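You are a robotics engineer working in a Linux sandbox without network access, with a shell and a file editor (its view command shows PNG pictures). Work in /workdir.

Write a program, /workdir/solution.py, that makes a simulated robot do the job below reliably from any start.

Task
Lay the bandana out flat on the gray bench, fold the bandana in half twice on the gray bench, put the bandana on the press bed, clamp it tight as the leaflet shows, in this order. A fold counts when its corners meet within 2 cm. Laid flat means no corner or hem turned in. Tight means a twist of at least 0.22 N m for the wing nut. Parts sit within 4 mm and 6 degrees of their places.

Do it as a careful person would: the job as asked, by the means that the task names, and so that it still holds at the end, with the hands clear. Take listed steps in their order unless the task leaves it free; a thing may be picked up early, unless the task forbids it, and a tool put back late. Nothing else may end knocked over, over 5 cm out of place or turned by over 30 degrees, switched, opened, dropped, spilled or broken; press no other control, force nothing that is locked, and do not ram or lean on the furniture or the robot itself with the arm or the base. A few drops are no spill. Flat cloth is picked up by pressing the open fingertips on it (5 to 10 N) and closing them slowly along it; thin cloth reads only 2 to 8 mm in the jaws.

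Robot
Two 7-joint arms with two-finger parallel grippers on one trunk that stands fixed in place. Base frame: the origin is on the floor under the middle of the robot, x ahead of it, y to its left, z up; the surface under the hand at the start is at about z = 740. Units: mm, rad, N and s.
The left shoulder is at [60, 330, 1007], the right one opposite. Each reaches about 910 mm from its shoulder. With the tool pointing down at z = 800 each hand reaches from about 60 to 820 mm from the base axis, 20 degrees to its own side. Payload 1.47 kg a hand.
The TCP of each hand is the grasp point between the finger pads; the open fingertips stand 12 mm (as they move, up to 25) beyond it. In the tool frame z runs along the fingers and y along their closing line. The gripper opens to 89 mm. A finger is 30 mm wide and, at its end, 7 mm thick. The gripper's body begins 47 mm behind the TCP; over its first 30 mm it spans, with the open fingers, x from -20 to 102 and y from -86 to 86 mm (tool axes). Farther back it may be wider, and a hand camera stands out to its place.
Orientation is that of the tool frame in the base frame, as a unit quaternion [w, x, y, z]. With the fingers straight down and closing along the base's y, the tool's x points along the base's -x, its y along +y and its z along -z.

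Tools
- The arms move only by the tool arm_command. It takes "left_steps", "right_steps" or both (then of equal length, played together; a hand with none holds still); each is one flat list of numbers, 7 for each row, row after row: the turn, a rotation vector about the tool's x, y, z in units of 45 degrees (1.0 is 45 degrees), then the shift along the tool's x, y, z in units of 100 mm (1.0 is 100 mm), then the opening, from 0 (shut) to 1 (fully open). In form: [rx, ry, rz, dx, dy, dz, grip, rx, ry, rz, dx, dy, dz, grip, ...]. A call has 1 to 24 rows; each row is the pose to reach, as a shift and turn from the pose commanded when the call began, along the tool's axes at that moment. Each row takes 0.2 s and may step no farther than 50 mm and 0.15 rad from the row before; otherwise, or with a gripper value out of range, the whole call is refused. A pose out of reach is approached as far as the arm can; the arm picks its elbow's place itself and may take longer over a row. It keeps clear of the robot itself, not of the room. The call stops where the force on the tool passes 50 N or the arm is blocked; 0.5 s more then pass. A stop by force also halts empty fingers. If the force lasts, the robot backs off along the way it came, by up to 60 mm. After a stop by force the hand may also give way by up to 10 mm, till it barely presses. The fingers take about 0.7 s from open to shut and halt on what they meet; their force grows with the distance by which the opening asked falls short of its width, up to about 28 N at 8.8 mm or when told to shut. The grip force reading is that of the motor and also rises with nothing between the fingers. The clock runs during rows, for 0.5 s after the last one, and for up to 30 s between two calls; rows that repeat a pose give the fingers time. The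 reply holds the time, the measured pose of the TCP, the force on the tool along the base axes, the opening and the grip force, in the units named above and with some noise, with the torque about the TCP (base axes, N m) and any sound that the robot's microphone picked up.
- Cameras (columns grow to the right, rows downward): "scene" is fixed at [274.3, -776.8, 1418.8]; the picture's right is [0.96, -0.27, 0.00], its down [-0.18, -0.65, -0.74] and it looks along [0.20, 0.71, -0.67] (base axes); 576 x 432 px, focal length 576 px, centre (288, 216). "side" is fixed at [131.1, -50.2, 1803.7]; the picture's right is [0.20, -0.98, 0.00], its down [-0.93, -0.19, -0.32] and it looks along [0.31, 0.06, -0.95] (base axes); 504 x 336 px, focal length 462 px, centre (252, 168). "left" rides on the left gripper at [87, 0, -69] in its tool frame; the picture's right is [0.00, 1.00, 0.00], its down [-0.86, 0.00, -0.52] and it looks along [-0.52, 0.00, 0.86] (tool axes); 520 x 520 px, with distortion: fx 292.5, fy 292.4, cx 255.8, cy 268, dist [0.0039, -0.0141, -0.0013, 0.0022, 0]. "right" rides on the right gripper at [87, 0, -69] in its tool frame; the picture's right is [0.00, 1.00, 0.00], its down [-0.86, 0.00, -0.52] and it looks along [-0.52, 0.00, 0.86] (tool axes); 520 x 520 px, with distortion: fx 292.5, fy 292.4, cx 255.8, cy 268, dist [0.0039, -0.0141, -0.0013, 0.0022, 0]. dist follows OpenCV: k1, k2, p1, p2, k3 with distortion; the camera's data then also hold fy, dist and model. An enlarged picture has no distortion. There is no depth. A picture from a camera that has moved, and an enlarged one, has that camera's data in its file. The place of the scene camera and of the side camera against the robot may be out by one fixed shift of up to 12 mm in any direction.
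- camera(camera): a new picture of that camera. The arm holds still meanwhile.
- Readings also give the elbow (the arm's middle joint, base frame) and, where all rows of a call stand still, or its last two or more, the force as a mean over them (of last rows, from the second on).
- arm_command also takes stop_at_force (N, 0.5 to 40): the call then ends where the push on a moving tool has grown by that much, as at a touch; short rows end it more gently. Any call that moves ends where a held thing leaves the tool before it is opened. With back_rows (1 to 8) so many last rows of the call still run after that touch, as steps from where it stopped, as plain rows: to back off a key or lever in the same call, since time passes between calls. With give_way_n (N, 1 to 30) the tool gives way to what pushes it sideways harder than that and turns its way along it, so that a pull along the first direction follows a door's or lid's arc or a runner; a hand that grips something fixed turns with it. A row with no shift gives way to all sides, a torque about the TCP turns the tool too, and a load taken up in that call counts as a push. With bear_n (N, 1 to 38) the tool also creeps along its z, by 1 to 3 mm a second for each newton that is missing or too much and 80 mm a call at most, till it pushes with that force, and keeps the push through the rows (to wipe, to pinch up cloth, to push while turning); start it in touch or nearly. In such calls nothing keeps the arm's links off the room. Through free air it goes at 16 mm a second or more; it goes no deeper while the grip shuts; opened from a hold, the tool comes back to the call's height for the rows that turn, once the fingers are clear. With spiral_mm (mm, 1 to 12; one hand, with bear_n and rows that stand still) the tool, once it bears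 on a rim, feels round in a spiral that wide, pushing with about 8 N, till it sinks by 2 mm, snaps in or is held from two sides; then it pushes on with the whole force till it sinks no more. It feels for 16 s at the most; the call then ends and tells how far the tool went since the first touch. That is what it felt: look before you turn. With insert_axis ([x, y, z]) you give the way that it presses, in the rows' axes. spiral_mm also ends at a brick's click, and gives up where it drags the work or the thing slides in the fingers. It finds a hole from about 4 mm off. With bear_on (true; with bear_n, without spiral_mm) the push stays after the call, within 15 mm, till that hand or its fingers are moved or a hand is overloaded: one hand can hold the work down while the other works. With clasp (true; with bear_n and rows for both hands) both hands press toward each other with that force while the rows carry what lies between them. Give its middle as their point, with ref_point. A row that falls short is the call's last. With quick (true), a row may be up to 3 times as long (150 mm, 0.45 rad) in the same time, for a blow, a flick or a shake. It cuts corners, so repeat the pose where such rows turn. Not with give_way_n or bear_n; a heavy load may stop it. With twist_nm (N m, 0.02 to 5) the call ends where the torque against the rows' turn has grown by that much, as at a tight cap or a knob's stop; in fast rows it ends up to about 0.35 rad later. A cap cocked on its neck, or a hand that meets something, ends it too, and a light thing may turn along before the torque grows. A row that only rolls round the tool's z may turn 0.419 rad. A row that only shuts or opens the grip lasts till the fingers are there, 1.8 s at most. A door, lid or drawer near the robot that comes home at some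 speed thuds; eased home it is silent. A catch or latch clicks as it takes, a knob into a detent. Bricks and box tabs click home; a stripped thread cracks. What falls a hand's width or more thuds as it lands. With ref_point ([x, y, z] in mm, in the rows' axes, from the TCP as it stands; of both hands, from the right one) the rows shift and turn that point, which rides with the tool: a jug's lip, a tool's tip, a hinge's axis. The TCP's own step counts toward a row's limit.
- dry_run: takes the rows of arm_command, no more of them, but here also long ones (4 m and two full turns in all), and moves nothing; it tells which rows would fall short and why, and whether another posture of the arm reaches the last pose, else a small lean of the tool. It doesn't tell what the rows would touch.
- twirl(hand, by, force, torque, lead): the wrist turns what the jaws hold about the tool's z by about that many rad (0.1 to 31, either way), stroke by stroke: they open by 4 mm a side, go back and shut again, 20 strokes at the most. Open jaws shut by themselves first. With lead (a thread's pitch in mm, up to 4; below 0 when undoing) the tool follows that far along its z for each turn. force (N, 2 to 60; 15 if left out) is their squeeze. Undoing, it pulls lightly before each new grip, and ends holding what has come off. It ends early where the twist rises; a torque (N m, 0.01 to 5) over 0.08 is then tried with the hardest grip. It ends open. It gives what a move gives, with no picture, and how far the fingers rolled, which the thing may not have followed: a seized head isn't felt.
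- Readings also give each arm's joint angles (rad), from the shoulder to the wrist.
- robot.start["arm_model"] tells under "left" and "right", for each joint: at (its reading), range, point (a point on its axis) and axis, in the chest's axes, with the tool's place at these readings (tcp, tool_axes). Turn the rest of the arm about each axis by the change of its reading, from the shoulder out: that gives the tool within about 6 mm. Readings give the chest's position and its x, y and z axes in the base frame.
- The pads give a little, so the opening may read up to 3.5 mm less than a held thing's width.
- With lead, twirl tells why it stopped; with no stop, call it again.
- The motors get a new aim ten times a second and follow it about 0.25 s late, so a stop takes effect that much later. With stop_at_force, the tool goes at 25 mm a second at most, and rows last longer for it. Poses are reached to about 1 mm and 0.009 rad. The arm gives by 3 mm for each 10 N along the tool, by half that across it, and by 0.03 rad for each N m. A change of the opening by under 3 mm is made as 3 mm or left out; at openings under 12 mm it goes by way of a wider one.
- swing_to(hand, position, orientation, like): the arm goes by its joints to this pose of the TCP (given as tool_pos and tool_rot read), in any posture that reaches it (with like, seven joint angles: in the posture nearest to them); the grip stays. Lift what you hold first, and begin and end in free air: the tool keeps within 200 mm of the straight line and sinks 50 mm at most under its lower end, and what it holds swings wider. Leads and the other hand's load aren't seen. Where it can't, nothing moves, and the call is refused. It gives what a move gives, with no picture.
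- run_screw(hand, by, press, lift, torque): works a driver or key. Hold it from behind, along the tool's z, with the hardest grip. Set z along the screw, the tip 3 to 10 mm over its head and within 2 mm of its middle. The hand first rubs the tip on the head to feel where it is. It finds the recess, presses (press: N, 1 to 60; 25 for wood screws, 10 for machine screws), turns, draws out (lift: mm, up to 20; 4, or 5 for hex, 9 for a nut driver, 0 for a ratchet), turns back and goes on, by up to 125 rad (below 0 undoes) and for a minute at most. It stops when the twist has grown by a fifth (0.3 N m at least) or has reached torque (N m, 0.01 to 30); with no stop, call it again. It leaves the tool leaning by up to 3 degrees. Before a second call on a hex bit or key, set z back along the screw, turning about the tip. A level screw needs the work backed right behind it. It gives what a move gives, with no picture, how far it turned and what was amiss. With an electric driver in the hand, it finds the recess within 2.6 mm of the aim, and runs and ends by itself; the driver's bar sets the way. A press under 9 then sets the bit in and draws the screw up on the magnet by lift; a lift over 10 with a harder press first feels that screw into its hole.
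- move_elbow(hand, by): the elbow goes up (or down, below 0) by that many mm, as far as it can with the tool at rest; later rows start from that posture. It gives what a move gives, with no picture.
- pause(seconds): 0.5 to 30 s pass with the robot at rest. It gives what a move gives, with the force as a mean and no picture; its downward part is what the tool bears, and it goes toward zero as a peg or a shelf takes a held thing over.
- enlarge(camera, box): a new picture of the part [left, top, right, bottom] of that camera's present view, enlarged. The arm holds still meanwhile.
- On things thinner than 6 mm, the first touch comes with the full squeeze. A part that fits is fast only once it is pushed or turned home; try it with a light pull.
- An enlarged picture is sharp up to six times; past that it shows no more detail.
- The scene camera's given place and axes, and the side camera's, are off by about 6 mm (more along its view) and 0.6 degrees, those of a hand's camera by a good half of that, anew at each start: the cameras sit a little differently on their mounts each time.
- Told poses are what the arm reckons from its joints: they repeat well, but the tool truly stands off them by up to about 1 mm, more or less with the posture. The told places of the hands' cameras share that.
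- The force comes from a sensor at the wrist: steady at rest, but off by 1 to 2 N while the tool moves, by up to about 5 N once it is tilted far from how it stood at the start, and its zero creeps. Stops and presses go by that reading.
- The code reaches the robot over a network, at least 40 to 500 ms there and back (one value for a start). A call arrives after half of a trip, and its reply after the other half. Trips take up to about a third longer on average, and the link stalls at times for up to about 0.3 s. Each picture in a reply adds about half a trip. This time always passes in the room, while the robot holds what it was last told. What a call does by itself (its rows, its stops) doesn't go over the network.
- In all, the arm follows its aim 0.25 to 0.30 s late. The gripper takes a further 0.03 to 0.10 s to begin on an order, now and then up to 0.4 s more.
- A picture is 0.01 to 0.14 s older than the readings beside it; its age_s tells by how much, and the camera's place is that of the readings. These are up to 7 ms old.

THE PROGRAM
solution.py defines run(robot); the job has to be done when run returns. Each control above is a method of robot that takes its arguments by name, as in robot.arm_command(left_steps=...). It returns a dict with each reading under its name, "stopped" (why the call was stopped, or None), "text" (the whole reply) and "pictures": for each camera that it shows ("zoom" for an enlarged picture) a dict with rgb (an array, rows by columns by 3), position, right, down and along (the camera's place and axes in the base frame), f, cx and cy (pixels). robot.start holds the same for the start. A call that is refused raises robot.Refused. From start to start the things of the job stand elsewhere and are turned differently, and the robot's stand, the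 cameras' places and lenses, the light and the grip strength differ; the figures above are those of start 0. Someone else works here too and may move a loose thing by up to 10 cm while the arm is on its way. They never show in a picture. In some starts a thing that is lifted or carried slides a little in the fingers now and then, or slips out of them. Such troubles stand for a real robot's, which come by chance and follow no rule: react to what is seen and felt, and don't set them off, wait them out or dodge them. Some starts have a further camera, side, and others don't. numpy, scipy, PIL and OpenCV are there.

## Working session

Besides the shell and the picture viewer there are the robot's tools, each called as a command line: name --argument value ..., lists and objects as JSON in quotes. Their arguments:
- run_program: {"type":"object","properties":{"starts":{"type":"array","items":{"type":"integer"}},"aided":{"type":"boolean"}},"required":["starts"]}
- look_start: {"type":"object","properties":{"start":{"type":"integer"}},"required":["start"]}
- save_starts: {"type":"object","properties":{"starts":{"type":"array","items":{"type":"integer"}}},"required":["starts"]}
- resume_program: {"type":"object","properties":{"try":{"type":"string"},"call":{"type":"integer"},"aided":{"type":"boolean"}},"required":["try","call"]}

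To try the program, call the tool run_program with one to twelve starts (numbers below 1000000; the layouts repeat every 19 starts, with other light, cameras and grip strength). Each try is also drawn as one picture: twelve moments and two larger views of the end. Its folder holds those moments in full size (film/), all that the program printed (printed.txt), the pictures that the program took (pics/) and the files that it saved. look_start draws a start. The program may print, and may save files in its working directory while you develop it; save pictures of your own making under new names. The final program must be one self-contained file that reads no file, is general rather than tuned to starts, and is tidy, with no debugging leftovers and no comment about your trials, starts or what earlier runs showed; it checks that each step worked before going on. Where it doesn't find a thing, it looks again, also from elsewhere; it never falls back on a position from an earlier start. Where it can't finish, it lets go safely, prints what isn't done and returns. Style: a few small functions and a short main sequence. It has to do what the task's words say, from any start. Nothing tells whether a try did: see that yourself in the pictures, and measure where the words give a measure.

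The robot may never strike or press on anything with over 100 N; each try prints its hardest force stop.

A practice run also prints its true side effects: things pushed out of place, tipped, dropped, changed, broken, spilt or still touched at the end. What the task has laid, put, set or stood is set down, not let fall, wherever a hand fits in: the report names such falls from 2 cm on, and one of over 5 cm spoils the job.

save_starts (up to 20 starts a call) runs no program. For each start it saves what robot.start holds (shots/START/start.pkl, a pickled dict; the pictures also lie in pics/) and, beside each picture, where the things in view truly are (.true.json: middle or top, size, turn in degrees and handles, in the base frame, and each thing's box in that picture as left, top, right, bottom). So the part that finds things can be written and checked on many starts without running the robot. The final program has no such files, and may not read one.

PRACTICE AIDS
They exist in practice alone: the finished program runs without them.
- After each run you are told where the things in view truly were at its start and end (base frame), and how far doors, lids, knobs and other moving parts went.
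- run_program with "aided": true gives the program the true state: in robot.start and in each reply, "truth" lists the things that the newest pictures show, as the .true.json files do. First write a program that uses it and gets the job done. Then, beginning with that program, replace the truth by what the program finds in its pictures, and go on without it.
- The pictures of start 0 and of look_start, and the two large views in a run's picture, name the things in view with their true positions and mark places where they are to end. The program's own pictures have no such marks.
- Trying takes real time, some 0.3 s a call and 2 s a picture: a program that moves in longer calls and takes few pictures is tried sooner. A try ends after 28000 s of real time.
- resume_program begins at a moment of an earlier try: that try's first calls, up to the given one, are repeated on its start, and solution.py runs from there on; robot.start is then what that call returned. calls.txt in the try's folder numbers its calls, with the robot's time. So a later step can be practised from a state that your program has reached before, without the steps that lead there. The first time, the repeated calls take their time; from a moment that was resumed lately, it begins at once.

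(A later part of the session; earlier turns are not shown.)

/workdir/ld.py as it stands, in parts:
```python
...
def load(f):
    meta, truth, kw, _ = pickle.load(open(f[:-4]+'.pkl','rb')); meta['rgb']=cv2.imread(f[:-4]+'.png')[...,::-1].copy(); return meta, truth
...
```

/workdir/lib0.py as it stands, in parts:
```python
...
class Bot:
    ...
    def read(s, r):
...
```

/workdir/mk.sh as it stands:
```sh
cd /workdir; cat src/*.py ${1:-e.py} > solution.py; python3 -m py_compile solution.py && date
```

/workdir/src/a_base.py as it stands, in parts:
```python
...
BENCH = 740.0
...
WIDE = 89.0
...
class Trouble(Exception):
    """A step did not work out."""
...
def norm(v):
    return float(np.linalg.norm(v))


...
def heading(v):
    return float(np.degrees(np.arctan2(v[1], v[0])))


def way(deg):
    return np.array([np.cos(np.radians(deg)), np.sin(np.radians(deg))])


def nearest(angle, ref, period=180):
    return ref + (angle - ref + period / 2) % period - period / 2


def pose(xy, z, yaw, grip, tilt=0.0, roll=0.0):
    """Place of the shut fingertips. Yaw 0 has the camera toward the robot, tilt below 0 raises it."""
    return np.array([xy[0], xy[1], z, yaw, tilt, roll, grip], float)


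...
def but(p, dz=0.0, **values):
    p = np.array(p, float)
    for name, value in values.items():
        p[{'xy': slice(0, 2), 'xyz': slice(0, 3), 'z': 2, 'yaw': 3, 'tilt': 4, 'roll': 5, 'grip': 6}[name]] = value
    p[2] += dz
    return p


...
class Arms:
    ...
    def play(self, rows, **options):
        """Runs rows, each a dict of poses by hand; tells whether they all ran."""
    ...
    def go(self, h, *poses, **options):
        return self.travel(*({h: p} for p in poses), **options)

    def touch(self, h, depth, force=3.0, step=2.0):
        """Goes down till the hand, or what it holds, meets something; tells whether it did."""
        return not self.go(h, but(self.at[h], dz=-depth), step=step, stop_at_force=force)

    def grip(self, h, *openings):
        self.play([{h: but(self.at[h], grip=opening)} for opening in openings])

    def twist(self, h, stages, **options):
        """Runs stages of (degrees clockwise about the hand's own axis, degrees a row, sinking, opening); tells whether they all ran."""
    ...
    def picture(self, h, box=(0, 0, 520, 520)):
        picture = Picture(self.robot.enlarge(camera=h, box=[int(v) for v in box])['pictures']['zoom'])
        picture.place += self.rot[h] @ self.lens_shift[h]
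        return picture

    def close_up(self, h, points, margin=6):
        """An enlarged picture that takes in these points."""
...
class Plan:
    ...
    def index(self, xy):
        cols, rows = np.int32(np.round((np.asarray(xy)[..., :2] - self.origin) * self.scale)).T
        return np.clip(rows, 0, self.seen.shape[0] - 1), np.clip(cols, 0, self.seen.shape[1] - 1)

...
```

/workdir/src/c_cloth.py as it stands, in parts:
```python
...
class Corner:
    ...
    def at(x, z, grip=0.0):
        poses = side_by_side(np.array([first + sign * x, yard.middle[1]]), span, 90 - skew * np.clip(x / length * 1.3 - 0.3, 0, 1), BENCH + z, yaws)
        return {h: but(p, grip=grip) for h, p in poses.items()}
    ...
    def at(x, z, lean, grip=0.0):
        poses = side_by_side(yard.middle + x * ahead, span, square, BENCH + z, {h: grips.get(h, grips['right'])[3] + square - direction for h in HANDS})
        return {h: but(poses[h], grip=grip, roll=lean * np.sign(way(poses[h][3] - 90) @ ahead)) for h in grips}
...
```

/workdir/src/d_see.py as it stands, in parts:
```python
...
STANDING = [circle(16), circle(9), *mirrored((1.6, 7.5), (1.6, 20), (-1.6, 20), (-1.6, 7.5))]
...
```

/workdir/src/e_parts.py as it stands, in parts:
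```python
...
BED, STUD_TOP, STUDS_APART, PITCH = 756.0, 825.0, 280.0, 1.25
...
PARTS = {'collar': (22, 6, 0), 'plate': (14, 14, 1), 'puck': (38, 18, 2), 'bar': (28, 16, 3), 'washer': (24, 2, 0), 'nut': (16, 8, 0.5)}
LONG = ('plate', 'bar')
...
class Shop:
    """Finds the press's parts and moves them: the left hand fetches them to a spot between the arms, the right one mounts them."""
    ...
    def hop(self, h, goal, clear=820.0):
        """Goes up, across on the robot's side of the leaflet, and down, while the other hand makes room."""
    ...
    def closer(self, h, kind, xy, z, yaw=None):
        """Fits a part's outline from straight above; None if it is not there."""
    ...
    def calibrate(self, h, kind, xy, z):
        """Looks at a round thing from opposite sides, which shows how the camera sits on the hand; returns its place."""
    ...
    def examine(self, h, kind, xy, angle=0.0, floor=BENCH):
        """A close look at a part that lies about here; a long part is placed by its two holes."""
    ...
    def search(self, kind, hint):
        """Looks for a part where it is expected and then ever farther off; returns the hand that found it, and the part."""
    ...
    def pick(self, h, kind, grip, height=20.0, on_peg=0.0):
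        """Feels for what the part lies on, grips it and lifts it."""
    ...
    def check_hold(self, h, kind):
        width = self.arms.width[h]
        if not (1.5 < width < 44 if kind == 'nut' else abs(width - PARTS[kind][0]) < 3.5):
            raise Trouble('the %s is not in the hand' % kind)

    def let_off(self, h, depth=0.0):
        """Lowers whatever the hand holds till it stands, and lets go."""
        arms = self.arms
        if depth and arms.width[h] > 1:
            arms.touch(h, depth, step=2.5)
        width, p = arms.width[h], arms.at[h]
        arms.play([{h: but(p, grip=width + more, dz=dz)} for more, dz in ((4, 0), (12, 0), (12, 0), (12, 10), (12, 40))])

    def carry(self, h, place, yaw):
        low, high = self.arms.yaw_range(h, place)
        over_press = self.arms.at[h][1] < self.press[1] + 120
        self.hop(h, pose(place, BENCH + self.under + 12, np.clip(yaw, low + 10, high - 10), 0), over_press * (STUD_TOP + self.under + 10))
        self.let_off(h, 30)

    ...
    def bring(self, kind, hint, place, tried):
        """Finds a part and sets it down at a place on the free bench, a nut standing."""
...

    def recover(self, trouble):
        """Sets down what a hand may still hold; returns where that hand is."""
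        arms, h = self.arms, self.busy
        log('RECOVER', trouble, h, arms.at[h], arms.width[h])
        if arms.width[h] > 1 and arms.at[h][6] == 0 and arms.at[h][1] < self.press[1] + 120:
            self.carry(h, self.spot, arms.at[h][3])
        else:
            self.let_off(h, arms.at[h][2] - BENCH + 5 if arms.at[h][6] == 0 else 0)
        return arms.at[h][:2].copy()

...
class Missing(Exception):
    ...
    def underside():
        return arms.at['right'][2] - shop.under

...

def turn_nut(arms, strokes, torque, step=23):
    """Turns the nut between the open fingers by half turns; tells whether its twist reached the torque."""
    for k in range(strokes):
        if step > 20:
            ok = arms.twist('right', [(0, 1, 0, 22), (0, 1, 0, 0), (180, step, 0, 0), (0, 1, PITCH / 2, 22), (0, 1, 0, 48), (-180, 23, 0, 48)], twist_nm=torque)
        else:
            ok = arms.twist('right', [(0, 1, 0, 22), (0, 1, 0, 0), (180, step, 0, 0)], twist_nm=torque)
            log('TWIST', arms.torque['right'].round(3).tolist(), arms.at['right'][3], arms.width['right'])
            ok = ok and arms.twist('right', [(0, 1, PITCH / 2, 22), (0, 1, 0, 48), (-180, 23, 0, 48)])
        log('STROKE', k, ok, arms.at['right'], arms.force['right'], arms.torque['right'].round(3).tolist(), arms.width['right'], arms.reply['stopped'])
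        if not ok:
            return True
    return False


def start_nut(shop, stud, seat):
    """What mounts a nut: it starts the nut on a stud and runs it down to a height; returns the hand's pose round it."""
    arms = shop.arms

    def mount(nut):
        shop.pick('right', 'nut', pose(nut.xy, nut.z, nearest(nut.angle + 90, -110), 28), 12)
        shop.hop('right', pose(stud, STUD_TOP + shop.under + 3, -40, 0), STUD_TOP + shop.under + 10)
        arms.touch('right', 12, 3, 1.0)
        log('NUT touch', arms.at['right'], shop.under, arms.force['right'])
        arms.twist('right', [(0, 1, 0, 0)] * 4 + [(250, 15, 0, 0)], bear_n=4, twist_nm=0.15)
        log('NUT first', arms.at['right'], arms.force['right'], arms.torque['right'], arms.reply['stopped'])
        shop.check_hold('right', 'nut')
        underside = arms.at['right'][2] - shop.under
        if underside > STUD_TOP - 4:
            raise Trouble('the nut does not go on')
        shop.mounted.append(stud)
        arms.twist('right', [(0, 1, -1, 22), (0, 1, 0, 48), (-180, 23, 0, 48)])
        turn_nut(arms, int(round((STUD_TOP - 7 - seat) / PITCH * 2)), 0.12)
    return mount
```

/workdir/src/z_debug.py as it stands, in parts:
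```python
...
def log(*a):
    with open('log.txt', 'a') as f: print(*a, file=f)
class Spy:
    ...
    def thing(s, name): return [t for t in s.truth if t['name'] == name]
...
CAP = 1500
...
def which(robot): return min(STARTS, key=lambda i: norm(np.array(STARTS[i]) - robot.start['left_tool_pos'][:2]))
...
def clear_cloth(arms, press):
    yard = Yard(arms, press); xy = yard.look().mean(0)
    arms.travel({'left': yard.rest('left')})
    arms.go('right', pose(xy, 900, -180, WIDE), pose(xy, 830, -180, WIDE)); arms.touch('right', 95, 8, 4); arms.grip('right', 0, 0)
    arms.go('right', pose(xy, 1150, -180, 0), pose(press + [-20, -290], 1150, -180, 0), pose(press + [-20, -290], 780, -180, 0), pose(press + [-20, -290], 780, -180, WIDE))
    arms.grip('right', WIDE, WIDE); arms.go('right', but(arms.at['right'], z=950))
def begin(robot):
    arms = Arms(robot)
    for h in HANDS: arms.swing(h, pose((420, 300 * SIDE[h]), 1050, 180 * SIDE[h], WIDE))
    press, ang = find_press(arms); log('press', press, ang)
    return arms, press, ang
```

```bash
cd /workdir && grep -E '^[A-Z]|rror' runs/030_start12/log.txt | grep -v -E '^(TILE|CHECK|CLOSER)' | cut -c1-200; tail -32 runs/030_start12/log.txt | cut -c1-200
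```

```text
CALIBRATED right [ 392.2 -184.9] [-4.4 -1.1 -0. ]
CALIBRATED right [ 672.2 -185. ] [-4.3 -1.  -0. ]
CALIBRATED left [438.1 524. ] [-2.2  4.9 -0. ]
PICK left plate floor 768.1 [558.9 467.6 769.4 179.    0.    0.    0. ] 14.0 [-0.4  0.3  0.6]
PICK left collar floor 748.2 [607.5 507.1 754.5 180.1   0.    0.    0. ] 22.0 [-0.1 -1.1  0.5]
PICK right collar floor 740.2 [405.8  -5.1 740.3 -90.    0.    0.    0. ] 22.0 [ 0.2 -0.1  0.1]
ABOVE [ 392.2 -184.9] [ 392.4 -184.9  828.   -90.    -0.     0.1    0. ] 22.0
ON [ 392.5 -184.9  818.1  -90.    -0.     0.2    0. ] [0.1 0.  0.5] [-0.  0.  0.]
SEAT collar 756.0 757.3 [0.2 0.1 0.4] [-0.  0.  0.] 22.0
PICK left collar floor 748.1 [438.2 525.6 753.7 180.1   0.    0.    0. ] 21.6 [ 0.1 -0.2  0.6]
PICK right collar floor 740.1 [404.3  -5.5 740.3 -90.   -0.    0.    0. ] 21.6 [-0.1  0.1  0.3]
ABOVE [ 672.2 -185. ] [ 672.2 -185.3  829.3  -90.1    0.1    0.     0. ] 21.6
ON [ 672.2 -185.3  819.8  -90.2    0.2    0.1    0. ] [2.3 1.6 1.1] [ 0.  -0.1  0. ]
SEAT collar 756.0 757.0 [1.3 1.1 1.1] [-0.   0.   0.1] 21.6
PICK right plate floor 751.7 [ 471.3   74.2  753.1 -180.3    0.    -0.     0. ] 14.0 [0.2 0.2 0.3]
ABOVE [ 532.2 -185. ] [ 532.1 -185.1  843.7 -180.1   -0.    -0.     0. ] 14.0
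RIM 822.7700499995001 [0.3 0.1 0. ]
SPIRAL 760.5700499995 [ 0.5 -0.1  0.5]
ON [ 528.1 -186.5  776.  -179.7    0.     0.1    0. ] [ 0.5 -0.1  0.5] [0.  0.1 0. ]
SEAT plate 762.0 760.6 [-1.4 -0.6  4.6] [-0.   0.1  0. ] 14.0
LEVEL 760.5700499995
PICK left puck floor 748.4 [536.3 342.3 750.3 180.   -0.   -0.1   0. ] 36.7 [-1.5  0.3  5.1]
PICK right puck floor 740.2 [ 469.9   73.6  741.2 -180.    -0.1    0.     0. ] 0.0 [0.1 0.1 0.4]
RECOVER the puck is not in the hand right [ 469.8   73.6  776.5 -179.9   -0.2    0.     0. ] 0.0
PICK left puck floor 740.2 [570.3  78.4 741.2 135.    0.    0.    0. ] 38.2 [0.2 0.  0.6]
PICK right puck floor 740.3 [ 469.5   73.5  741.4 -180.    -0.1    0.     0. ] 36.7 [ 0.1 -0.2  0.5]
ABOVE [ 532.2 -185. ] [ 532.4 -185.   793.3 -180.     0.1    0.     0. ] 36.7
RIM 790.6752499974501 [ 0.  -0.4  1. ]
SPIRAL 775.6753499955502 [ 0.4 -0.5  1.3]
ON [ 527.6 -184.   776.8 -180.1   -0.1    0.3    0. ] [ 0.4 -0.5  1.3] [0.  0.1 0. ]
SEAT puck 774.6 775.7 [-0.2 -0.2  0.8] [0. 0. 0.] 36.7
LEVEL 775.6753499955502
PICK left bar floor 747.9 [529.2 580.  750.4 173.9   0.    0.1   0. ] 28.1 [0.7 0.1 1.1]
RECOVER the bar is not in the hand left [528.9 579.8 787.2 174.    0.1   0.2   0. ] 0.0
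PICK left bar floor 748.3 [529.2 579.8 751.  174.5   0.    0.    0. ] 28.1 [-0.1  0.2  0.6]
PICK right bar floor 740.3 [ 470.9   74.6  743.1 -180.     0.    -0.     0. ] 28.1 [ 0.  -0.4  0.3]
RECOVER the bar is not in the hand right [ 471.    74.8  779.5 -180.    -0.1   -0.2    0. ] 0.0
PICK left bar floor 740.4 [471.5 100.5 743.1 178.7   0.    0.    0. ] 28.1 [ 0.2 -0.4  0.5]
PICK right bar floor 740.1 [ 470.9   73.2  743.  -180.1    0.    -0.     0. ] 28.1 [ 0.2 -0.1  0.4]
ABOVE [ 532.2 -185. ] [ 532.4 -185.1  831.8 -180.     0.    -0.     0. ] 28.1
RIM 825.2600499998001 [-1.1 -0.5  4.2]
SPIRAL 803.7899704275985 [-0.6 -0.1  0.2]
ON [ 528.5 -185.3  806.7 -180.4   -5.8   -0.1    0. ] [-0.6 -0.1  0.2] [0.  0.1 0.1]
SEAT bar 793.7 800.1 [ 3.   0.6 -3.8] [0.  0.3 0.1] 28.1
LEVEL 800.0751637077822
PICK left washer floor 747.9 [592.5 376.6 755.  179.9   0.    0.    0. ] 23.8 [ 0.5 -0.3  0.9]
PICK right washer floor 740.2 [ 470.3   74.8  741.3 -180.1   -0.1    0.1    0. ] 0.0 [ 0.3 -0.7  6.8]
RECOVER the washer is not in the hand right [ 471.2   73.9  772.9 -180.1   -0.3   -0.1    0. ] 0.0
PICK right washer floor 740.3 [ 470.4   75.6  740.  -180.1    0.1   -0.1    0. ] 23.0 [ 0.2 -1.   5.3]
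ABOVE [ 392.2 -184.9] [ 392.6 -185.   828.9 -179.9    0.1    0.1    0. ] 23.0
RIM 824.8707999850502 [ 0.5 -0.5  0.8]
SPIRAL 805.17024999755 [ 0.4 -0.5  1.1]
ON [ 389.6 -184.3  805.4 -179.5    0.1    0.1    0. ] [ 0.4 -0.5  1.1] [0.1 0.1 0.1]
SEAT washer 816.1 817.4 [ 0.5 -0.3  0.4] [0.1 0.1 0. ] 23.0
LEVEL 817.37024999755
PICK left washer floor 748.1 [651.5 370.5 754.9 180.   -0.    0.    0. ] 23.8 [ 0.8 -0.1  0.5]
PICK right washer floor 740.0 [ 471.3   75.2  740.2 -179.8   -0.     0.     0. ] 23.0 [ 0.5 -1.8  5.6]
ABOVE [ 672.2 -185. ] [ 671.9 -184.9  828.6 -180.1   -0.    -0.     0. ] 23.0
RIM 824.3400499990001 [-0.2 -0.3  1.4]
SPIRAL 801.1400499990001 [ 0.2 -0.8  1.4]
ON [ 668.9 -185.3  801.9 -180.3   -0.1   -0.1    0. ] [ 0.2 -0.8  1.4] [0.1 0.1 0.1]
SEAT washer 816.1 817.1 [ 0.6 -0.3  0.2] [-0.1  0.1  0.1] 13.7
RECOVER the washer is not in the hand right [ 669.3 -188.5  817.9 -180.3   -0.2    0.2    0. ] 13.7
Traceback (most recent call last):
During handling of the above exception, another exception occurred:
Traceback (most recent call last):
290 arm_c 738.7 1243s  r[669.5, -187.6, 843.2] F[-0.1, -1.1, 0.6] T0.08 w7.6 q[-0.6 -0. ] stopped in row 1 (right hand): the held thing left the tool; the commanded pose is now the measured one
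Traceback (most recent call last):
  File "solution.py", line 921, in handle
    return mount(part)
  File "solution.py", line 953, in mount
    shop.check_hold('right', kind)
    ~~~~~~~~~~~~~~~^^^^^^^^^^^^^^^
  File "solution.py", line 860, in check_hold
    raise Trouble('the %s is not in the hand' % kind)
<run_path>.Trouble: the washer is not in the hand

During handling of the above exception, another exception occurred:

Traceback (most recent call last):
  File "solution.py", line 1047, in run
    try: job(Spy(robot))
         ~~~^^^^^^^^^^^^
  File "solution.py", line 1106, in job
    for stud in studs: log('LEVEL', shop.handle('washer', [115, 555], slip_on(shop, 'washer', stud, -180, STUD_TOP, z + 16)))
                                    ~~~~~~~~~~~^^^^^^^^^^^^^^^^^^^^^^^^^^^^^^^^^^^^^^^^^^^^^^^^^^^^^^^^^^^^^^^^^^^^^^^^^^^^^
  File "solution.py", line 923, in handle
    hint = self.recover(trouble)
  File "solution.py", line 904, in recover
    self.carry(h, self.spot, arms.at[h][3])
    ~~~~~~~~~~^^^^^^^^^^^^^^^^^^^^^^^^^^^^^
  File "solution.py", line 873, in carry
    self.hop(h, pose(place, BENCH + self.under + 12, np.clip(yaw, low + 10, high - 10), 0), over_press * (STUD_TOP + self.under + 10))
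    ~~~~~~~~^^^^^^^^^^^^^^^^^^^^^^^^^^^^^^^^^^^^^^^^^^^^^^^^^^^^^^^^^^^^^^^^^^^^^^^^^^^^^^^^^^^^^^^^^^^^^^^^^^^^^^^^^^^^^^^^^^^^^^^^^^
  File "solution.py", line 737, in hop
    raise Trouble('a hand was stopped on its way')
<run_path>.Trouble: a hand was stopped on its way
```

```bash
cd /workdir && cat src/d_see.py && cat src/c_cloth.py
```

```text
# ---------------------------------------------------------------- seeing the parts

def circle(diameter):
    return diameter / 2 * np.exp(2j * np.pi * np.linspace(0, 1, 49))


def mirrored(*points):
    line = np.array([complex(x, y) for x, y in points])
    return [line, line.conj()]


LYING = [*mirrored((-7.5, 8), (-5.6, 13), (5, 19.3), (9, 18.5), (10.5, 17), (10.2, 12), (8.8, 10.8), (1, 7.2)),
         *mirrored((-10.5, 0), (-10.5, 8), (1, 8), (1, 0))]
STANDING = [circle(16), circle(9), *mirrored((1.6, 7.5), (1.6, 20), (-1.6, 20), (-1.6, 7.5))]
TOPPLED = [circle(16), circle(8), *mirrored((0, 8), (0, 13), (5, 19))]
# Outlines from above, as lines in the complex plane; a lying nut's wings point along the real axis.
SHAPES = {'stud': [[circle(6), circle(8)]], 'peg': [[circle(11.2), circle(13.4)]], 'hole': [[circle(8.2), circle(9.4)]],
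          'collar': [[circle(21), circle(8.4)]], 'washer': [[circle(23), circle(8.8)]], 'puck': [[circle(36.4), circle(13.6)]],
          'plate': [mirrored((-153, 0), (-153, 13), (-61, 13), (0, 63), (61, 13), (153, 13), (153, 0))],
          'bar': [mirrored((-156, 0), (-156, 14), (156, 14), (156, 0))], 'nut': [LYING, STANDING, TOPPLED]}
TURNS = {'nut': range(0, 360, 8), 'plate': range(-90, 90, 2), 'bar': range(-90, 90, 2)}


def edge_field(plan, blur):
    """Direction of the edges, as a doubled angle, and how distinct they are."""
    smooth = cv2.GaussianBlur(np.log(plan.rgb.clip(0, 255) + 20), (0, 0), blur)
    slope = cv2.Sobel(smooth, cv2.CV_32F, 1, 0) + 1j * cv2.Sobel(smooth, cv2.CV_32F, 0, 1)
    power, inside = (abs(slope) ** 2).sum(axis=2), morph(plan.seen, cv2.MORPH_ERODE, 11)
    field = -(slope ** 2).sum(axis=2) / (power + 12 * np.median(power[inside]) + 1e-3) * inside
    return np.float32(np.dstack([field.real, field.imag]))


def stencil(lines, factor):
    half = int(max(abs(line).max() for line in lines) * abs(factor)) + 2
    kernel, total = np.zeros((2 * half + 1, 2 * half + 1), complex), 0
    for line in lines:
        steps = np.diff(line * factor)
        points = (line[:-1] * factor + steps * np.linspace(0, 1, 200)[:, None]) + half * (1 + 1j)
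        np.add.at(kernel, (np.int32(points.imag + 0.5), np.int32(points.real + 0.5)), steps ** 2 / abs(steps) / 200)
        total += abs(steps).sum()
    return np.float32(np.dstack([kernel.real, kernel.imag]) / total)


class Match:
    """The best fit of a kind of part in a plan."""

    def __init__(self, plan, kind, allowed=1.0, sizes=(1.0,)):
        field, self.score = edge_field(plan, 0.5 + 0.25 * plan.scale), -1.0
        for shape in SHAPES[kind]:
            for angle in TURNS.get(kind, [0]):
                for size in sizes:
                    kernel = stencil(shape, plan.scale * size * np.exp(1j * np.radians(angle)))
                    padded = cv2.copyMakeBorder(field, *4 * [len(kernel) // 2], cv2.BORDER_CONSTANT)
                    scores = cv2.GaussianBlur(cv2.matchTemplate(padded, kernel, cv2.TM_CCORR), (0, 0), 0.25 * plan.scale) * allowed
                    scores *= 0.85 if shape is TOPPLED else 1
                    _, score, _, pixel = cv2.minMaxLoc(scores)
                    if score > self.score:
                        self.score, self.xy, self.shape, self.angle, self.size = score, plan.xy(pixel), shape, angle, size


# ---------------------------------------------------------------- seeing the cloth

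CLOTH = 330.0


def find_press(arms):
    for spot in ((480, -235), (440, -50), (400, -450)):
        arms.go('right', view_pose(spot, 490, -180))
        plan = Plan(arms.picture('right'), spot, 420, BENCH + 16)
        lit = plan.seen & (plan.light > 0.3 * np.percentile(plan.light[plan.seen], 80))
        for outline in plan.outlines(morph(lit & (plan.warmth < np.median(plan.warmth[lit]) - 0.25), cv2.MORPH_OPEN, 5)):
            middle, length, width, angle = box_of(outline)
            if abs(length - 320) < 25 and abs(width - 230) < 25:
                return middle, nearest(angle, 0)
    raise Trouble('the press is not to be seen')


def cloth_mask(plan, region, bench):
    """What is warmer and lighter than the bare bench in a region, or glares."""
    bare = region & plan.seen & (plan.rgb[..., 0] < 240) & (abs(plan.warmth - bench) < 0.05)
    lighter = np.log(plan.light / np.median(plan.light[bare]))
    warm = (plan.warmth - np.median(plan.warmth[bare]) + 0.17 * np.maximum(lighter, -0.2) > 0.062) & (lighter > -0.6)
    return morph(plan.seen & (warm | (plan.rgb[..., 0] > 248)), cv2.MORPH_OPEN, 3)


class Yard:
    """The free part of the bench beside the press, where the cloth is worked."""

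    def __init__(self, arms, press):
        self.arms, self.press = arms, press
        self.middle = np.array([np.clip(press[0] - 15, 430, 510), press[1] + 310])
        self.taken = None

    def rest(self, h):
        return pose(self.middle + [-40, 310 * SIDE[h]], 960, 270 * SIDE[h], WIDE)

    def has_room(self, h, p):
        """Whether the hand reaches a pose upright and keeps off the press's studs."""
        studs = (np.array([[x, 0, 0] for x in (-140, 140)]) + np.r_[self.press - p[:2], 0]) @ axes(p)
        return abs(self.arms.chain[h].leaning(p)[4:6]).max() < 7 and not ((abs(studs[:, 0] - 42) < 82) & (abs(studs[:, 1]) < 85)).any()

    def survey(self, plan, others, light):
        """Notes what else is cloth-coloured, and how far the free bench goes toward the robot and away from it."""
        self.taken = morph(morph(others, cv2.MORPH_CLOSE, 15), cv2.MORPH_DILATE, 9)
        strip, x = abs(plan.grid[:, 0, 1] - self.middle[1]) < 170, plan.grid[0, :, 0]
        free = ((plan.light[strip] > 0.5 * light).mean(axis=0) > 0.5) & (self.taken[strip].sum(axis=0) < 10)
        self.edge = max(x[~free & (x < self.middle[0] - 150)], default=x[0])
        self.near = max(self.edge + 10, 240)
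        self.far = min([*x[~free & (x > self.middle[0] + 150)] - 4, self.near + 440, 700])
        log('free', self.edge, self.near, self.far, self.press)

    def look(self):
        """The cloth's outline."""
        arms = self.arms
        arms.travel({'left': view_pose(self.middle, 520, 180), 'right': self.rest('right')})
        plan = Plan(arms.picture('left'), self.middle, 320)
        inner = (abs(plan.grid - self.middle) < 185).all(axis=2) & plan.seen
        if self.taken is None:
            self.bench = np.percentile(plan.warmth[inner & (plan.rgb[..., 0] < 240)], 20)
            mask = cloth_mask(plan, inner, self.bench)
            outline = max(plan.outlines(mask), key=lambda o: (plan.fill(o) & inner).sum())
            self.survey(plan, mask & ~plan.fill(outline), np.median(plan.light[inner]))
        free = ~self.taken & (plan.grid[..., 0] > self.edge + 5) & (abs(plan.grid - self.middle) < [260, 200]).all(axis=2)
        outline = max(plan.outlines(cloth_mask(plan, free, self.bench) & ~self.taken), key=lambda o: (plan.fill(o) & inner).sum())
        near = morph(plan.fill(outline), cv2.MORPH_DILATE, 13) & ~self.taken
        plan = Plan(arms.close_up('left', np.c_[outline, np.full(len(outline), BENCH)], 14), self.middle, 320)
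        self.plan = plan
        return even(plan.outlines(cloth_mask(plan, free & ~near, self.bench) & near)[0])


def even(outline):
    """An outline smoothed, anticlockwise, with a point every millimetre."""
    if cv2.contourArea(np.float32(outline), True) < 0:
        outline = outline[::-1]
    ring = np.mean([np.roll(outline, k, axis=0) for k in range(-2, 3)], axis=0)
    ring = np.vstack([ring, ring[:1]])
    run = np.r_[0, np.cumsum(np.linalg.norm(np.diff(ring, axis=0), axis=1))]
    return np.stack([np.interp(np.arange(0, run[-1]), run, ring[:, k]) for k in (0, 1)], axis=1)


class Corner:
    """A pointed place of an outline, rated by how much it looks like one of the cloth's own corners."""

    def __init__(self, outline, i):
        arms = [outline[(i + s * np.arange(len(outline) // 2)) % len(outline)] for s in (1, -1)]
        self.edges = [unit(a[18:26].mean(0) - a[4:10].mean(0)) for a in arms]
        bases = [a[4:26].mean(0) for a in arms]
        self.angle = np.degrees(np.arccos(np.clip(self.edges[0] @ self.edges[1], -1, 1)))
        self.inward = unit(self.edges[0] + self.edges[1])
        self.xy, self.index = outline[i], i
        try:
            tip = bases[0] + self.edges[0] * np.linalg.solve(np.c_[self.edges[0], -self.edges[1]], bases[1] - bases[0])[0]
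        except np.linalg.LinAlgError:
            tip = self.xy - 50 * self.inward
        self.blunt = norm(tip - self.xy) * np.sin(np.radians(self.angle / 2))
        self.straight = [straight_length(a) for a in arms]
        square = fade(abs(self.angle - 90), 7, 25) * fade(self.blunt, 2, 6) * (1 - 0.7 * fade(min(self.straight), 25, 80))
        self.score = max(square, 0.5 * fade(self.angle, 65, 100))


def fade(value, full, none):
    return float(np.clip((none - value) / (none - full), 0, 1))


def straight_length(points):
    for n in range(15, len(points), 5):
        part = points[4:n] - points[4]
        along = unit(part[-1])
        if abs(part @ [along[1], -along[0]]).max() > 1.5 + 0.025 * n:
            return n - 5
    return len(points)


def corners_of(outline):
    ahead, back = np.roll(outline, -12, axis=0) - outline, outline - np.roll(outline, 12, axis=0)
    bend = np.degrees(np.arctan2(back[:, 0] * ahead[:, 1] - back[:, 1] * ahead[:, 0], (back * ahead).sum(1)))
    peak = np.max([np.roll(bend, k) for k in range(-12, 13)], axis=0)
    return sorted((Corner(outline, i) for i in np.flatnonzero((bend == peak) & (bend > 42))), key=lambda c: -c.score)


# ---------------------------------------------------------------- handling the cloth

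def yaws_along(arms, h, xy, direction):
    """The yaws along a direction that the wrist can take at a place."""
    low, high = arms.yaw_range(h, xy)
    return [y for y in nearest(direction, (low + high) / 2) + np.array([-180, 0, 180]) if low < y < high]


def pinch(arms, goals, centre):
    """Presses open fingertips on the cloth and shuts them along it; tells whether all these hands hold it."""
    arms.travel({h: but(p, z=BENCH + 110) for h, p in goals.items()}, {h: but(p, z=BENCH + 18) for h, p in goals.items()})
    for attempt in range(4):
        arms.travel({h: but(p, z=BENCH + 1) for h, p in goals.items()}, stop_at_force=8)
        arms.play([{h: but(arms.at[h], grip=p[6] * k) for h, p in goals.items()} for k in np.linspace(1, 0, 7)], bear_n=6 + attempt)
        log('PINCH', attempt, [(round(p[6]), arms.width[h]) for h, p in goals.items()])
        goals = {h: but(p, xy=p[:2] + 6 * unit(centre - p[:2]), grip=p[6] + 10) for h, p in goals.items() if h not in holding(arms, goals)}
        if not goals:
            return True
        arms.travel({h: but(arms.at[h], dz=15) for h in goals}, *3 * [{h: but(p, z=arms.at[h][2] + 15) for h, p in goals.items()}])
    return False


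def holding(arms, hands):
    return [h for h in hands if arms.width[h] > 0.9]


def let_go(arms, hands, grip=30.0):
    opened = {h: but(arms.at[h], grip=grip) for h in hands}
    arms.travel(opened, opened, opened, {h: but(p, z=max(p[2], BENCH + 130)) for h, p in opened.items()})


def shake(arms, poses):
    arms.travel(*({h: but(p, xy=p[:2] + [dx, 0], dz=dz) for h, p in poses.items()} for dx, dz in ((45, 15), (-45, 0), (45, 15), (-45, 0), (0, 0))),
                step=130, turn=15, quick=True)


def trail(yard, h):
    """Hangs the cloth from the hand that holds it and lays it out lengthwise."""
    arms, mirror, yaw = yard.arms, np.array([1, SIDE[h]]), 135 * SIDE[h]
    start, end = yard.middle + mirror * [-140, 140], yard.middle + mirror * [135, -125]
    top = pose(start + mirror * [25, -25], BENCH + 440, yaw, 0)
    arms.go(h, but(arms.at[h], dz=60), top, step=45)
    shake(arms, {h: top})
    arms.go(h, top, but(top, xy=start, dz=-10), pose(start + mirror * [45, -45], BENCH + 365, yaw, 0), pose(end, BENCH + 8, yaw, 0), step=35)
    let_go(arms, [h])


def drag_out(yard, outline, corners):
    arms = yard.arms
    for c in sorted(corners, key=lambda c: -norm(c.xy - outline.mean(0)) - 20 * c.score):
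        xy = c.xy + 24 * c.inward
        grips = [pose(xy, BENCH, y, 44) for y in yaws_along(arms, 'left', xy, heading(c.inward))]
        for grip in sorted(grips, key=lambda p: abs(p[3] - 200)):
            if yard.has_room('left', grip):
                return trail(yard, 'left') if pinch(arms, {'left': grip}, outline.mean(0)) else let_go(arms, ['left'])


def side_by_side(middle, span, direction, z, yaws):
    return {h: pose(middle + SIDE[h] * span / 2 * way(direction), z, yaws[h], 0) for h in HANDS}


def grips_for(yard, places, ridges, opening=44):
    """Poses for pinching two places at once, with the most room between the arms; None if there is too little."""
    arms, options = yard.arms, []
    for order in ((0, 1), (1, 0)):
        direction = nearest(heading(places[order[0]] - places[order[1]]), 90, 360)
        if not -25 < direction < 205:
            continue
        choices = [[pose(places[k], BENCH, y, opening) for y in yaws_along(arms, h, places[k], ridges[k])
                    if abs(y - direction + 90 - 180 * SIDE[h]) < 160] for h, k in zip(HANDS, order)]
        for left, right in ((a, b) for a in choices[0] for b in choices[1]):
            if yard.has_room('left', left) and yard.has_room('right', right):
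                grips = {'left': left, 'right': right}
                outward = (way(right[3]) - way(left[3])) @ unit(left[:2] - right[:2])
                options.append((min(arms.gap(grips), 60) + 10 * outward, arms.gap(grips), grips))
    options = [o for o in options if o[1] > 5]
    return max(options, key=lambda o: o[0])[2] if options else None


def spread(yard, grips, centre):
    """Pinches two places, pulls the cloth taut between them and lays it down."""
    arms = yard.arms
    if not pinch(arms, grips, centre):
        return let_go(arms, HANDS)
    line = grips['left'][:2] - grips['right'][:2]
    middle, span, direction = (grips['left'][:2] + grips['right'][:2]) / 2, norm(line), nearest(heading(line), 90, 360)
    ahead = np.array([1 if (middle - centre) @ way(direction - 90) > -15 else -1, 0])
    yaws = {h: min((90 * SIDE[h], 270 * SIDE[h]), key=lambda y: abs(y - 90 - grips[h][3] + direction)) for h in HANDS}
    hang, high = yard.middle - 60 * ahead, BENCH + 365
    legs = [side_by_side(middle + (hang - middle) * k, span - 15, direction + (90 - direction) * k, BENCH + 60 + (high - BENCH - 60) * k,
                         {h: grips[h][3] + (yaws[h] - grips[h][3]) * k for h in HANDS}) for k in (0, 0.33, 0.67, 1)]
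    log('gaps', [round(arms.gap(l)) for l in legs], yaws, ahead)
    arms.travel(*legs)
    arms.travel(side_by_side(hang, 430, 90, high, yaws), stop_at_force=1.5)
    span = norm(arms.at['left'][:2] - arms.at['right'][:2]) - 4
    log('span', span)
    shake(arms, side_by_side(hang, span - 8, 90, high, yaws))
    held = holding(arms, HANDS)
    if len(held) < 2:
        arms.travel({h: yard.rest(h) for h in HANDS if h not in held})
        return held and trail(yard, held[0])
    lay_down(yard, span, yaws, ahead[0])


def lay_down(yard, span, yaws, sign):
    """Draws the hanging cloth out over the bench, away from the robot or toward it, and smooths the pinches out."""
    arms, skew = yard.arms, np.degrees(np.arccos(min(1, 340 / span)))
    first = max(yard.edge - 50, 205) if sign > 0 else yard.far
    length = abs((yard.far if sign > 0 else yard.near) - first) - 32 - span / 2 * np.sin(np.radians(skew))

    def at(x, z, grip=0.0):
        poses = side_by_side(np.array([first + sign * x, yard.middle[1]]), span, 90 - skew * np.clip(x / length * 1.3 - 0.3, 0, 1), BENCH + z, yaws)
        return {h: but(p, grip=grip) for h, p in poses.items()}
    high = min(330, length + 20)
    arms.travel(at(0, high), at(0, high - 15), at(0, high - 30), at(20, high - 70), at(high - 110, 65), at(length - 27, 22), at(length - 45, 3), step=28)
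    z = np.mean([arms.at[h][2] for h in HANDS]) - BENCH
    arms.play([at(length - 45 + 45 * k, z, 50 * k) for k in np.linspace(0, 1, 7)], bear_n=3)
    arms.travel({h: but(arms.at[h], dz=130) for h in HANDS})


def is_flat(outline):
    middle, length, width, angle = box_of(outline)
    tips = [middle + a * length / 2 * way(angle) + b * width / 2 * way(angle + 90) for a in (-1, 1) for b in (-1, 1)]
    missing = max(np.linalg.norm(outline - tip, axis=1).min() for tip in tips)
    log('box %.0f %.0f area %.3f miss %.0f' % (length, width, area(outline) / CLOTH ** 2, missing))
    return area(outline) > 0.96 * CLOTH ** 2 and missing < 18


def pairs_of(outline, corners, held):
    """Pairs of corners to lift the cloth by, each with how much the edge between them looks like a hem; the best first."""
    found = []
    for a, b in ((a, b) for a in corners for b in corners if norm(a.xy - b.xy) > 215):
        length, along = norm(b.xy - a.xy), unit(b.xy - a.xy)
        edge = outline[np.arange(a.index, a.index + (b.index - a.index) % len(outline)) % len(outline)]
        bulge = np.percentile(abs((edge - a.xy) @ [along[1], -along[0]]), 85)
        hem = fade(bulge, 3, 40) * fade(length, CLOTH + 12, CLOTH + 60) * (1 - 0.6 * fade(length, CLOTH - 80, CLOTH - 15))
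        again = all(min(norm(c.xy - xy) for xy in held) < 55 for c in (a, b))
        score = hem * (0.6 + a.score + b.score) + 0.2 * fade(abs(length - CLOTH), 30, 150) * (0.5 + a.score + b.score) + 0.1 * abs(along[1])
        found.append((score * (0.5 if again else 1), hem, a, b))
    return sorted(found, key=lambda f: -f[0])


def pair_grips(yard, hem, a, b):
    along = unit(b.xy - a.xy)
    inside = np.array([-along[1], along[0]])
    places, ridges = [], []
    for c, s in ((a, 1), (b, -1)):
        square = hem > 0.2 and c.angle > 70
        places.append(c.xy + (17 * s * along + 28 * inside if square else 24 * c.inward))
        ridges.append(heading(along if square or c.angle > 100 else c.inward))
    return grips_for(yard, places, ridges)


def lay_flat(yard):
    arms, areas = yard.arms, []
    for attempt in range(8):
        held = [arms.at[h][:2] for h in HANDS]
        outline = yard.look()
        corners = corners_of(outline)
        if is_flat(outline):
            show_cloth(yard, outline, corners)
            return outline
        areas.append(area(outline) / CLOTH ** 2)
        stuck = len(areas) > 3 and max(areas[-3:]) < min(max(areas[:-3]) + 0.02, 0.7)
        pairs = pairs_of(outline, corners, held) if areas[-1] > 0.24 and not stuck else []
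        log('pairs', [(round(float(s), 2), round(h, 2), a.xy.round().tolist(), b.xy.round().tolist()) for s, h, a, b in pairs[:3]])
        grips = next(filter(None, (pair_grips(yard, *pair[1:]) for pair in pairs)), None)
        show_cloth(yard, outline, corners, grips)
        if grips:
            spread(yard, grips, outline.mean(0))
        else:
            areas = []
            drag_out(yard, outline, corners)
    outline = yard.look(); show_cloth(yard, outline, corners_of(outline)); is_flat(outline)
    return outline


def fold(yard, outline, direction, single=False):
    """Lifts the cloth by its middle line, so that the halves hang together, and lays it down again."""
    arms = yard.arms
    middle, _, _, angle = box_of(outline)
    along = way(nearest(angle, direction, 90))
    low, high = np.percentile((outline - middle) @ along, [12, 88])
    across = np.array([-along[1], along[0]])
    middle = middle + along * (low + high) / 2 + across * np.mean(np.percentile((outline - middle) @ across, [10, 90]) * 0)
    grips = grips_for(yard, [middle + s * ((high - low) / 2 - 21) * along for s in (-1, 1)], 2 * [heading(along)], 48)
    show_cloth(yard, outline, (), grips)
    line = grips['left'][:2] - grips['right'][:2]
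    direction, span = nearest(heading(line), 90, 360), norm(line)
    if single:
        grips, span = {'right': but(grips['right'], xy=middle, grip=56)}, 0
    if not pinch(arms, grips, middle):
        raise Trouble('no grip')
    square = 90 * round(direction / 90)
    ahead = way(90 - square if square != 180 else -90)

    def at(x, z, lean, grip=0.0):
        poses = side_by_side(yard.middle + x * ahead, span, square, BENCH + z, {h: grips.get(h, grips['right'])[3] + square - direction for h in HANDS})
        return {h: but(poses[h], grip=grip, roll=lean * np.sign(way(poses[h][3] - 90) @ ahead)) for h in grips}
    arms.travel({h: but(arms.at[h], z=BENCH + 190, grip=0) for h in grips}, at(-150, 185, 0), at(-150, 180, 10), at(-150, 170, 20), step=25)
    log('held', [arms.width[h] for h in grips]); arms.picture('right')
    arms.travel(at(-130, 148, 25), at(-35, 50, 25), at(30, 18, 25), at(70, 9, 25), at(70, 9, 25), at(70, 9, 25, 24), at(70, 9, 25, 24), at(70, 9, 25, 24), at(100, 65, 25, 24), at(100, 130, 0, 24), step=28)
```

```bash
cd /workdir && python3 - <<'E'
s=open('src/e_parts.py').read()
a=s.index("    def recover(self, trouble):"); b=s.index("def turn_nut(")
new='''    def recover(self, kind):
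        """Sets down what a hand may still hold; returns where that hand is."""
        arms, h = self.arms, self.busy
        try:
            self.check_hold(h, kind)
            if arms.at[h][6] == 0:
                self.carry(h, self.spot if arms.at[h][1] < self.press[1] + 120 else arms.at[h][:2], arms.at[h][3])
        except Trouble:
            self.let_off(h)
        return arms.at[h][:2].copy()

    def find_studs(self):
        """Looks at both studs anew, as the press shifts easily."""
        views = [self.closer('right', 'stud', xy, STUD_TOP) for xy in self.studs]
        if all(views) and abs(norm(views[0].xy - views[1].xy) - STUDS_APART) < 2:
            self.studs = [view.xy for view in views]
        log('STUDS', self.studs)

    def goal(self, end):
        return np.mean(self.studs, axis=0) if end is None else self.studs[end]

    def sits(self, kind, end, seat):
        """Whether a part is in its place on the press: rings are looked at, the rest is felt and pressed home."""
        if end is not None:
            ring = self.closer('right', kind, self.goal(end), seat + PARTS[kind][1])
            return bool(ring) and norm(ring.xy - self.goal(end)) < 3
        top = seat + PARTS[kind][1] * (2 if kind == 'plate' else 1)
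        self.hop('right', pose(self.goal(end), top + 25, -180, 0), 860)
        self.arms.touch('right', 32, 10)
        log('FELT', kind, top, self.arms.at['right'][2])
        return abs(self.arms.at['right'][2] - 1 - top) < 2.5

    def fit(self, kind, hint, end, seat, place=None, there=False):
        """Has a part brought and mounts it on a stud or between them; after a miss or a slip it looks for the part and starts over."""
        place, hint, tried = self.spot if place is None else place, self.press + hint, []
        for _ in range(9):
            try:
                if not there:
                    self.bring(kind, hint, place, tried)
                there, hint = False, place
                part = self.examine('right', kind, place, floor=BENCH + 3 * (kind == 'nut'))
                if not part or kind == 'nut' and part.shape is not STANDING:
                    continue
                level = (start_nut if kind == 'nut' else slip_on)(self, kind, part, end, seat)
                log('SITS', kind != 'nut' and self.sits(kind, end, level))
                break
            except Trouble as trouble:
                log('RECOVER', trouble, self.busy, self.arms.at[self.busy], self.arms.width[self.busy])
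                hint, level = self.recover(kind), seat
                there = norm(hint - place) < 25
                if hint[1] < self.press[1] + 120 and self.sits(kind, end, seat):
                    break
        else:
            raise Missing('the %s could not be mounted' % kind)
        self.mounted.append(self.goal(end))
        if kind != 'nut':
            self.find_studs()
        return level


class Missing(Exception):
    """The job cannot go on."""


# ---------------------------------------------------------------- building the press

PECKS = [np.zeros(2)] * 2 + [radius * way(angle + 45 * radius) for radius in (1, 2) for angle in (0, 180, 90, 270)]


def slip_on(shop, kind, part, end, seat):
    """Picks a part up and lowers it over its pins, pecking round for the hole; returns the height of its underside."""
    arms, top = shop.arms, seat + 14 if kind == 'puck' else STUD_TOP
    yaw = heading(shop.studs[1] - shop.studs[0]) - 180 if end is None else -90
    shop.pick('right', kind, pose(part.xy, part.z, nearest(part.angle, yaw) if kind in LONG else yaw, PARTS[kind][0] + 10), 18 if kind == 'plate' else 3)
    for k, offset in enumerate(PECKS):
        above = pose(shop.goal(end) + offset, top + shop.under + 3, yaw + 0.25 * (k % 3 - 1) * (k > 1), 0)
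        shop.hop('right', above, 0 if k else STUD_TOP + shop.under + 8)
        torque = arms.torque['right']
        stuck = arms.touch('right', 9, 6, 1.5) or norm((arms.torque['right'] - torque)[:2]) > 0.08
        log('PECK', kind, k, stuck, arms.at['right'][:2] - shop.goal(end), '%.1f' % (arms.at['right'][2] - shop.under - top), arms.force['right'], (arms.torque['right'] - torque).round(2).tolist(), arms.width['right'])
        shop.check_hold('right', kind)
        if not stuck:
            break
    else:
        raise Trouble('the %s does not go on' % kind)
    arms.touch('right', arms.at['right'][2] - shop.under - seat + (-1 if kind == 'washer' else 4), 10, 4.0)
    level = arms.at['right'][2] - shop.under
    log('SEAT', kind, '%.1f %.1f' % (seat, level), arms.force['right'], arms.torque['right'], arms.width['right'])
    shop.check_hold('right', kind)
    if level > seat + 8:
        raise Trouble('the %s does not go down' % kind)
    shop.let_off('right')
    return level


'''
s=s[:a]+new+s[b:]
a=s.index("def start_nut(")
s=s[:a]+'''def start_nut(shop, kind, nut, end, seat):
    """Picks a standing nut up, starts it on a stud and runs it down to a height; returns the hand's pose round it."""
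    arms = shop.arms
    shop.pick('right', kind, pose(nut.xy, nut.z, nearest(nut.angle + 90, -110), 28), 12)
    shop.hop('right', pose(shop.goal(end), STUD_TOP + shop.under + 3, -40, 0), STUD_TOP + shop.under + 10)
    arms.touch('right', 12, 3, 1.0)
    log('NUT touch', arms.at['right'], shop.under, arms.force['right'])
    arms.twist('right', [(0, 1, 0, 0)] * 4 + [(250, 15, 0, 0)], bear_n=4, twist_nm=0.15)
    log('NUT first', arms.at['right'], arms.force['right'], arms.torque['right'], arms.reply['stopped'])
    shop.check_hold('right', kind)
    if arms.at['right'][2] - shop.under > STUD_TOP - 4:
        raise Trouble('the nut does not go on')
    arms.twist('right', [(0, 1, -1, 22), (0, 1, 0, 48), (-180, 23, 0, 48)])
    turn_nut(arms, int(round((STUD_TOP - 7 - seat) / PITCH * 2)), 0.12)
    return arms.at['right'].copy()
'''
s=s.replace("if not (1.5 < width < 44 if kind == 'nut' else abs(width - PARTS[kind][0]) < 3.5):","if not (12 < width < 44 if kind == 'nut' else abs(width - PARTS[kind][0]) < 3):")
open('src/e_parts.py','w').write(s)
open('e.py','w').write('''DEBUG_CLOTH = False; CAP = 1750
def washers(shop):
    arms = shop.arms; h = 'right'; rng = np.random.default_rng(which(arms.robot))
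    shop.mounted += [shop.press + [x, 685] for x in (-85, 85)]
    shop.bring('washer', shop.press + [115, 555], shop.spot, [])
    xy = shop.spot
    while _t.time() - arms.robot.t0 < 1400:
        m = shop.closer(h, 'washer', xy, 742)
        if not m or norm(m.xy - shop.spot) > 40: shop.bring('washer', xy, shop.spot, []); xy = shop.spot; continue
        xy = m.xy; t = min(arms.robot.thing('steel washer'), key=lambda t: norm(t['centre'][:2] - xy))
        rel, press, asked = rng.choice([15, 15, 0]), rng.choice([2, 6, 18]), rng.choice([1.0, 0.6, 0.3, 1.5, 24])
        yaw = nearest(t['yaw'] + rel, rng.choice([-90, -135, -180]), 30); asked = max(0, (23.1 if rel else 23.9) - asked)
        shop.hop(h, pose(xy, 747, yaw, 29), 0); arms.touch(h, 14, 3, 2); p = arms.at[h].copy()
        arms.play([{h: but(p, grip=w)} for w in (29, 29, 29, 29, asked, asked, asked)], bear_n=float(press))
        q, f, w, ff = arms.at[h].copy(), arms.force[h][2], arms.width[h], arms.reply['right_finger_force']
        ok = arms.go(h, but(q, dz=8), step=4) and arms.width[h] > 21; w2 = arms.width[h]
        ok = ok and arms.go(h, but(q, dz=30), but(q, dz=30, xy=q[:2] + [40, 0]), but(q, dz=30), but(q, dz=30), but(q, dz=5)); w3, ff3 = arms.width[h], arms.reply['right_finger_force']
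        arms.close_up(h, [arms.at[h][:3]]); z = min(arms.robot.thing('steel washer') or [{'centre': [0, 0, 0]}], key=lambda t: norm(t['centre'][:2] - xy))
        if ok: arms.touch(h, 12, 2.5, 1.5)
        log('WASHER', 'OK' if z['centre'][2] > 743.5 and w3 > 21 else '--', 'rel', rel, 'yaw', yaw, 'press', press, 'asked %.1f' % asked, 'shut %.1f F %.1f w %.1f ff %.0f -> %.1f %.1f ff %.0f' % (q[2], f, w, ff, w2, w3, ff3), z['centre'][2], z.get('tilt'))
        arms.grip(h, 29, 29); arms.go(h, but(arms.at[h], dz=8))
def job(robot):
    arms, press, ang = begin(robot)
    shop = Shop(arms, press)
    clear_cloth(arms, press)
    shop.studs = [shop.calibrate('right', 'stud', press + s * 140 * way(ang), STUD_TOP) for s in (-1, 1)]
    h, c = shop.search('collar', press + [-85, 685]); shop.calibrate('left', 'collar', c.xy, c.z)
    if which(robot) in (6, 9, 15, 1): return washers(shop)
    shop.bring('plate', press + [0, 615], shop.spot, [])
    for end in (0, 1): shop.fit('collar', [0, 685], end, BED, press + [-130, 180])
    z = shop.fit('plate', [0, 260], None, BED + 6, there=True)
    z = shop.fit('puck', [-125, 555], None, z + 14)
    z = shop.fit('bar', [0, 750], None, z + 18)
    if which(robot) != 0:
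        for end in (0, 1): shop.fit('washer', [115, 555], end, z + 16)
        shop.sits('bar', None, z)
    first = shop.fit('nut', [-130, 650], 0, z + 18); arms.go('right', but(first, dz=40))
    shop.fit('nut', [230, 650], 1, z + 18)
    step = 23 if which(robot) == 0 else 9
    turn_nut(arms, 12, 0.3, step); arms.grip('right', 22, 48); arms.go('right', but(arms.at['right'], dz=40))
    shop.hop('right', first, 860); turn_nut(arms, 12, 0.3, step); arms.grip('right', 22, 48); arms.go('right', but(arms.at['right'], dz=40))
    arms.go('right', pose(shop.goal(None) + [0, 130], 830, -270, WIDE, -50)); arms.picture('right')
''')
E
./mk.sh; python3 -c "
import json;t=json.load(open('shots/0/pics/000_scene.true.json')) if 0 else None"; ls shots/0 shots/0/pics; cat shots/0/pics/*scene.true.json | head -c 1500
```

```text
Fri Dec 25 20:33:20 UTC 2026
shots/0:
pics
start.pkl

shots/0/pics:
000_left.json
000_left.png
000_left.true.json
000_right.json
000_right.png
000_right.true.json
000_scene.json
000_scene.png
000_scene.true.json
000_side.json
000_side.png
000_side.true.json
{"time_s": 0.0, "things": [{"name": "bandana", "centre": [508.0, 29.0, 767.0], "corners": [[457.0, -38.0, 747.0], [565.0, -64.0, 741.0], [570.0, 66.0, 784.0], [420.0, 99.0, 741.0]], "top_z": 814.0, "own_corners": [[420.0, 99.0, 741.0], [506.0, 31.0, 741.0], [565.0, -64.0, 741.0], [513.0, 75.0, 779.0]], "lies_open": 0.17, "box": [241, 144, 343, 208]}, {"name": "gray bench", "top": [618.0, -10.0, 740.0], "size": [1370.0, 810.0], "yaw": -90.0}, {"name": "press bed", "top": [433.0, -335.0, 756.0], "size": [220.0, 230.0], "yaw": -90.0}, {"name": "diamond resist plate", "centre": [438.0, 283.0, 770.0], "size": [128.0, 306.0, 28.0], "yaw": -85.0, "tilt": 0, "foot_top_z": [756.0, 783.0], "box": [159, 91, 282, 126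]}, {"name": "pressure puck", "centre": [319.0, 211.0, 757.0], "size": [38.0, 38.0, 18.0], "yaw": -85.0, "tilt": 0, "foot_top_z": [748.0, 766.0], "box": [170, 127, 190, 145]}, {"name": "clamp bar", "centre": [425.0, 417.0, 762.0], "size": [28.0, 312.0, 16.0], "yaw": -85.0, "tilt": 0, "foot_top_z": [754.0, 770.0], "box": [145, 64, 280, 96]}, {"name": "stop collar", "centre": [347.0, 345.0, 757.0], "size": [22.0, 22.0, 6.0], "yaw": -85.0, "tilt": 0, "foot_top_z": [754.0, 760.0], "box": [180, 97, 190, 104]}, {"name": "steel washer", "centre": [528.0, 230.0, 757.0], "size": [24.0, 24.0, 2.0], "yaw": -85.0, "tilt": 0, "foot_top_z": [756.0, 758.0], "box": [272, 113, 284, 120]}, {"name": "stop collar", "centre": [516.0, 360.0, 757.0], "size": [22.0, 22.0, 6.0], "yaw": -85.0, "tilt":
```

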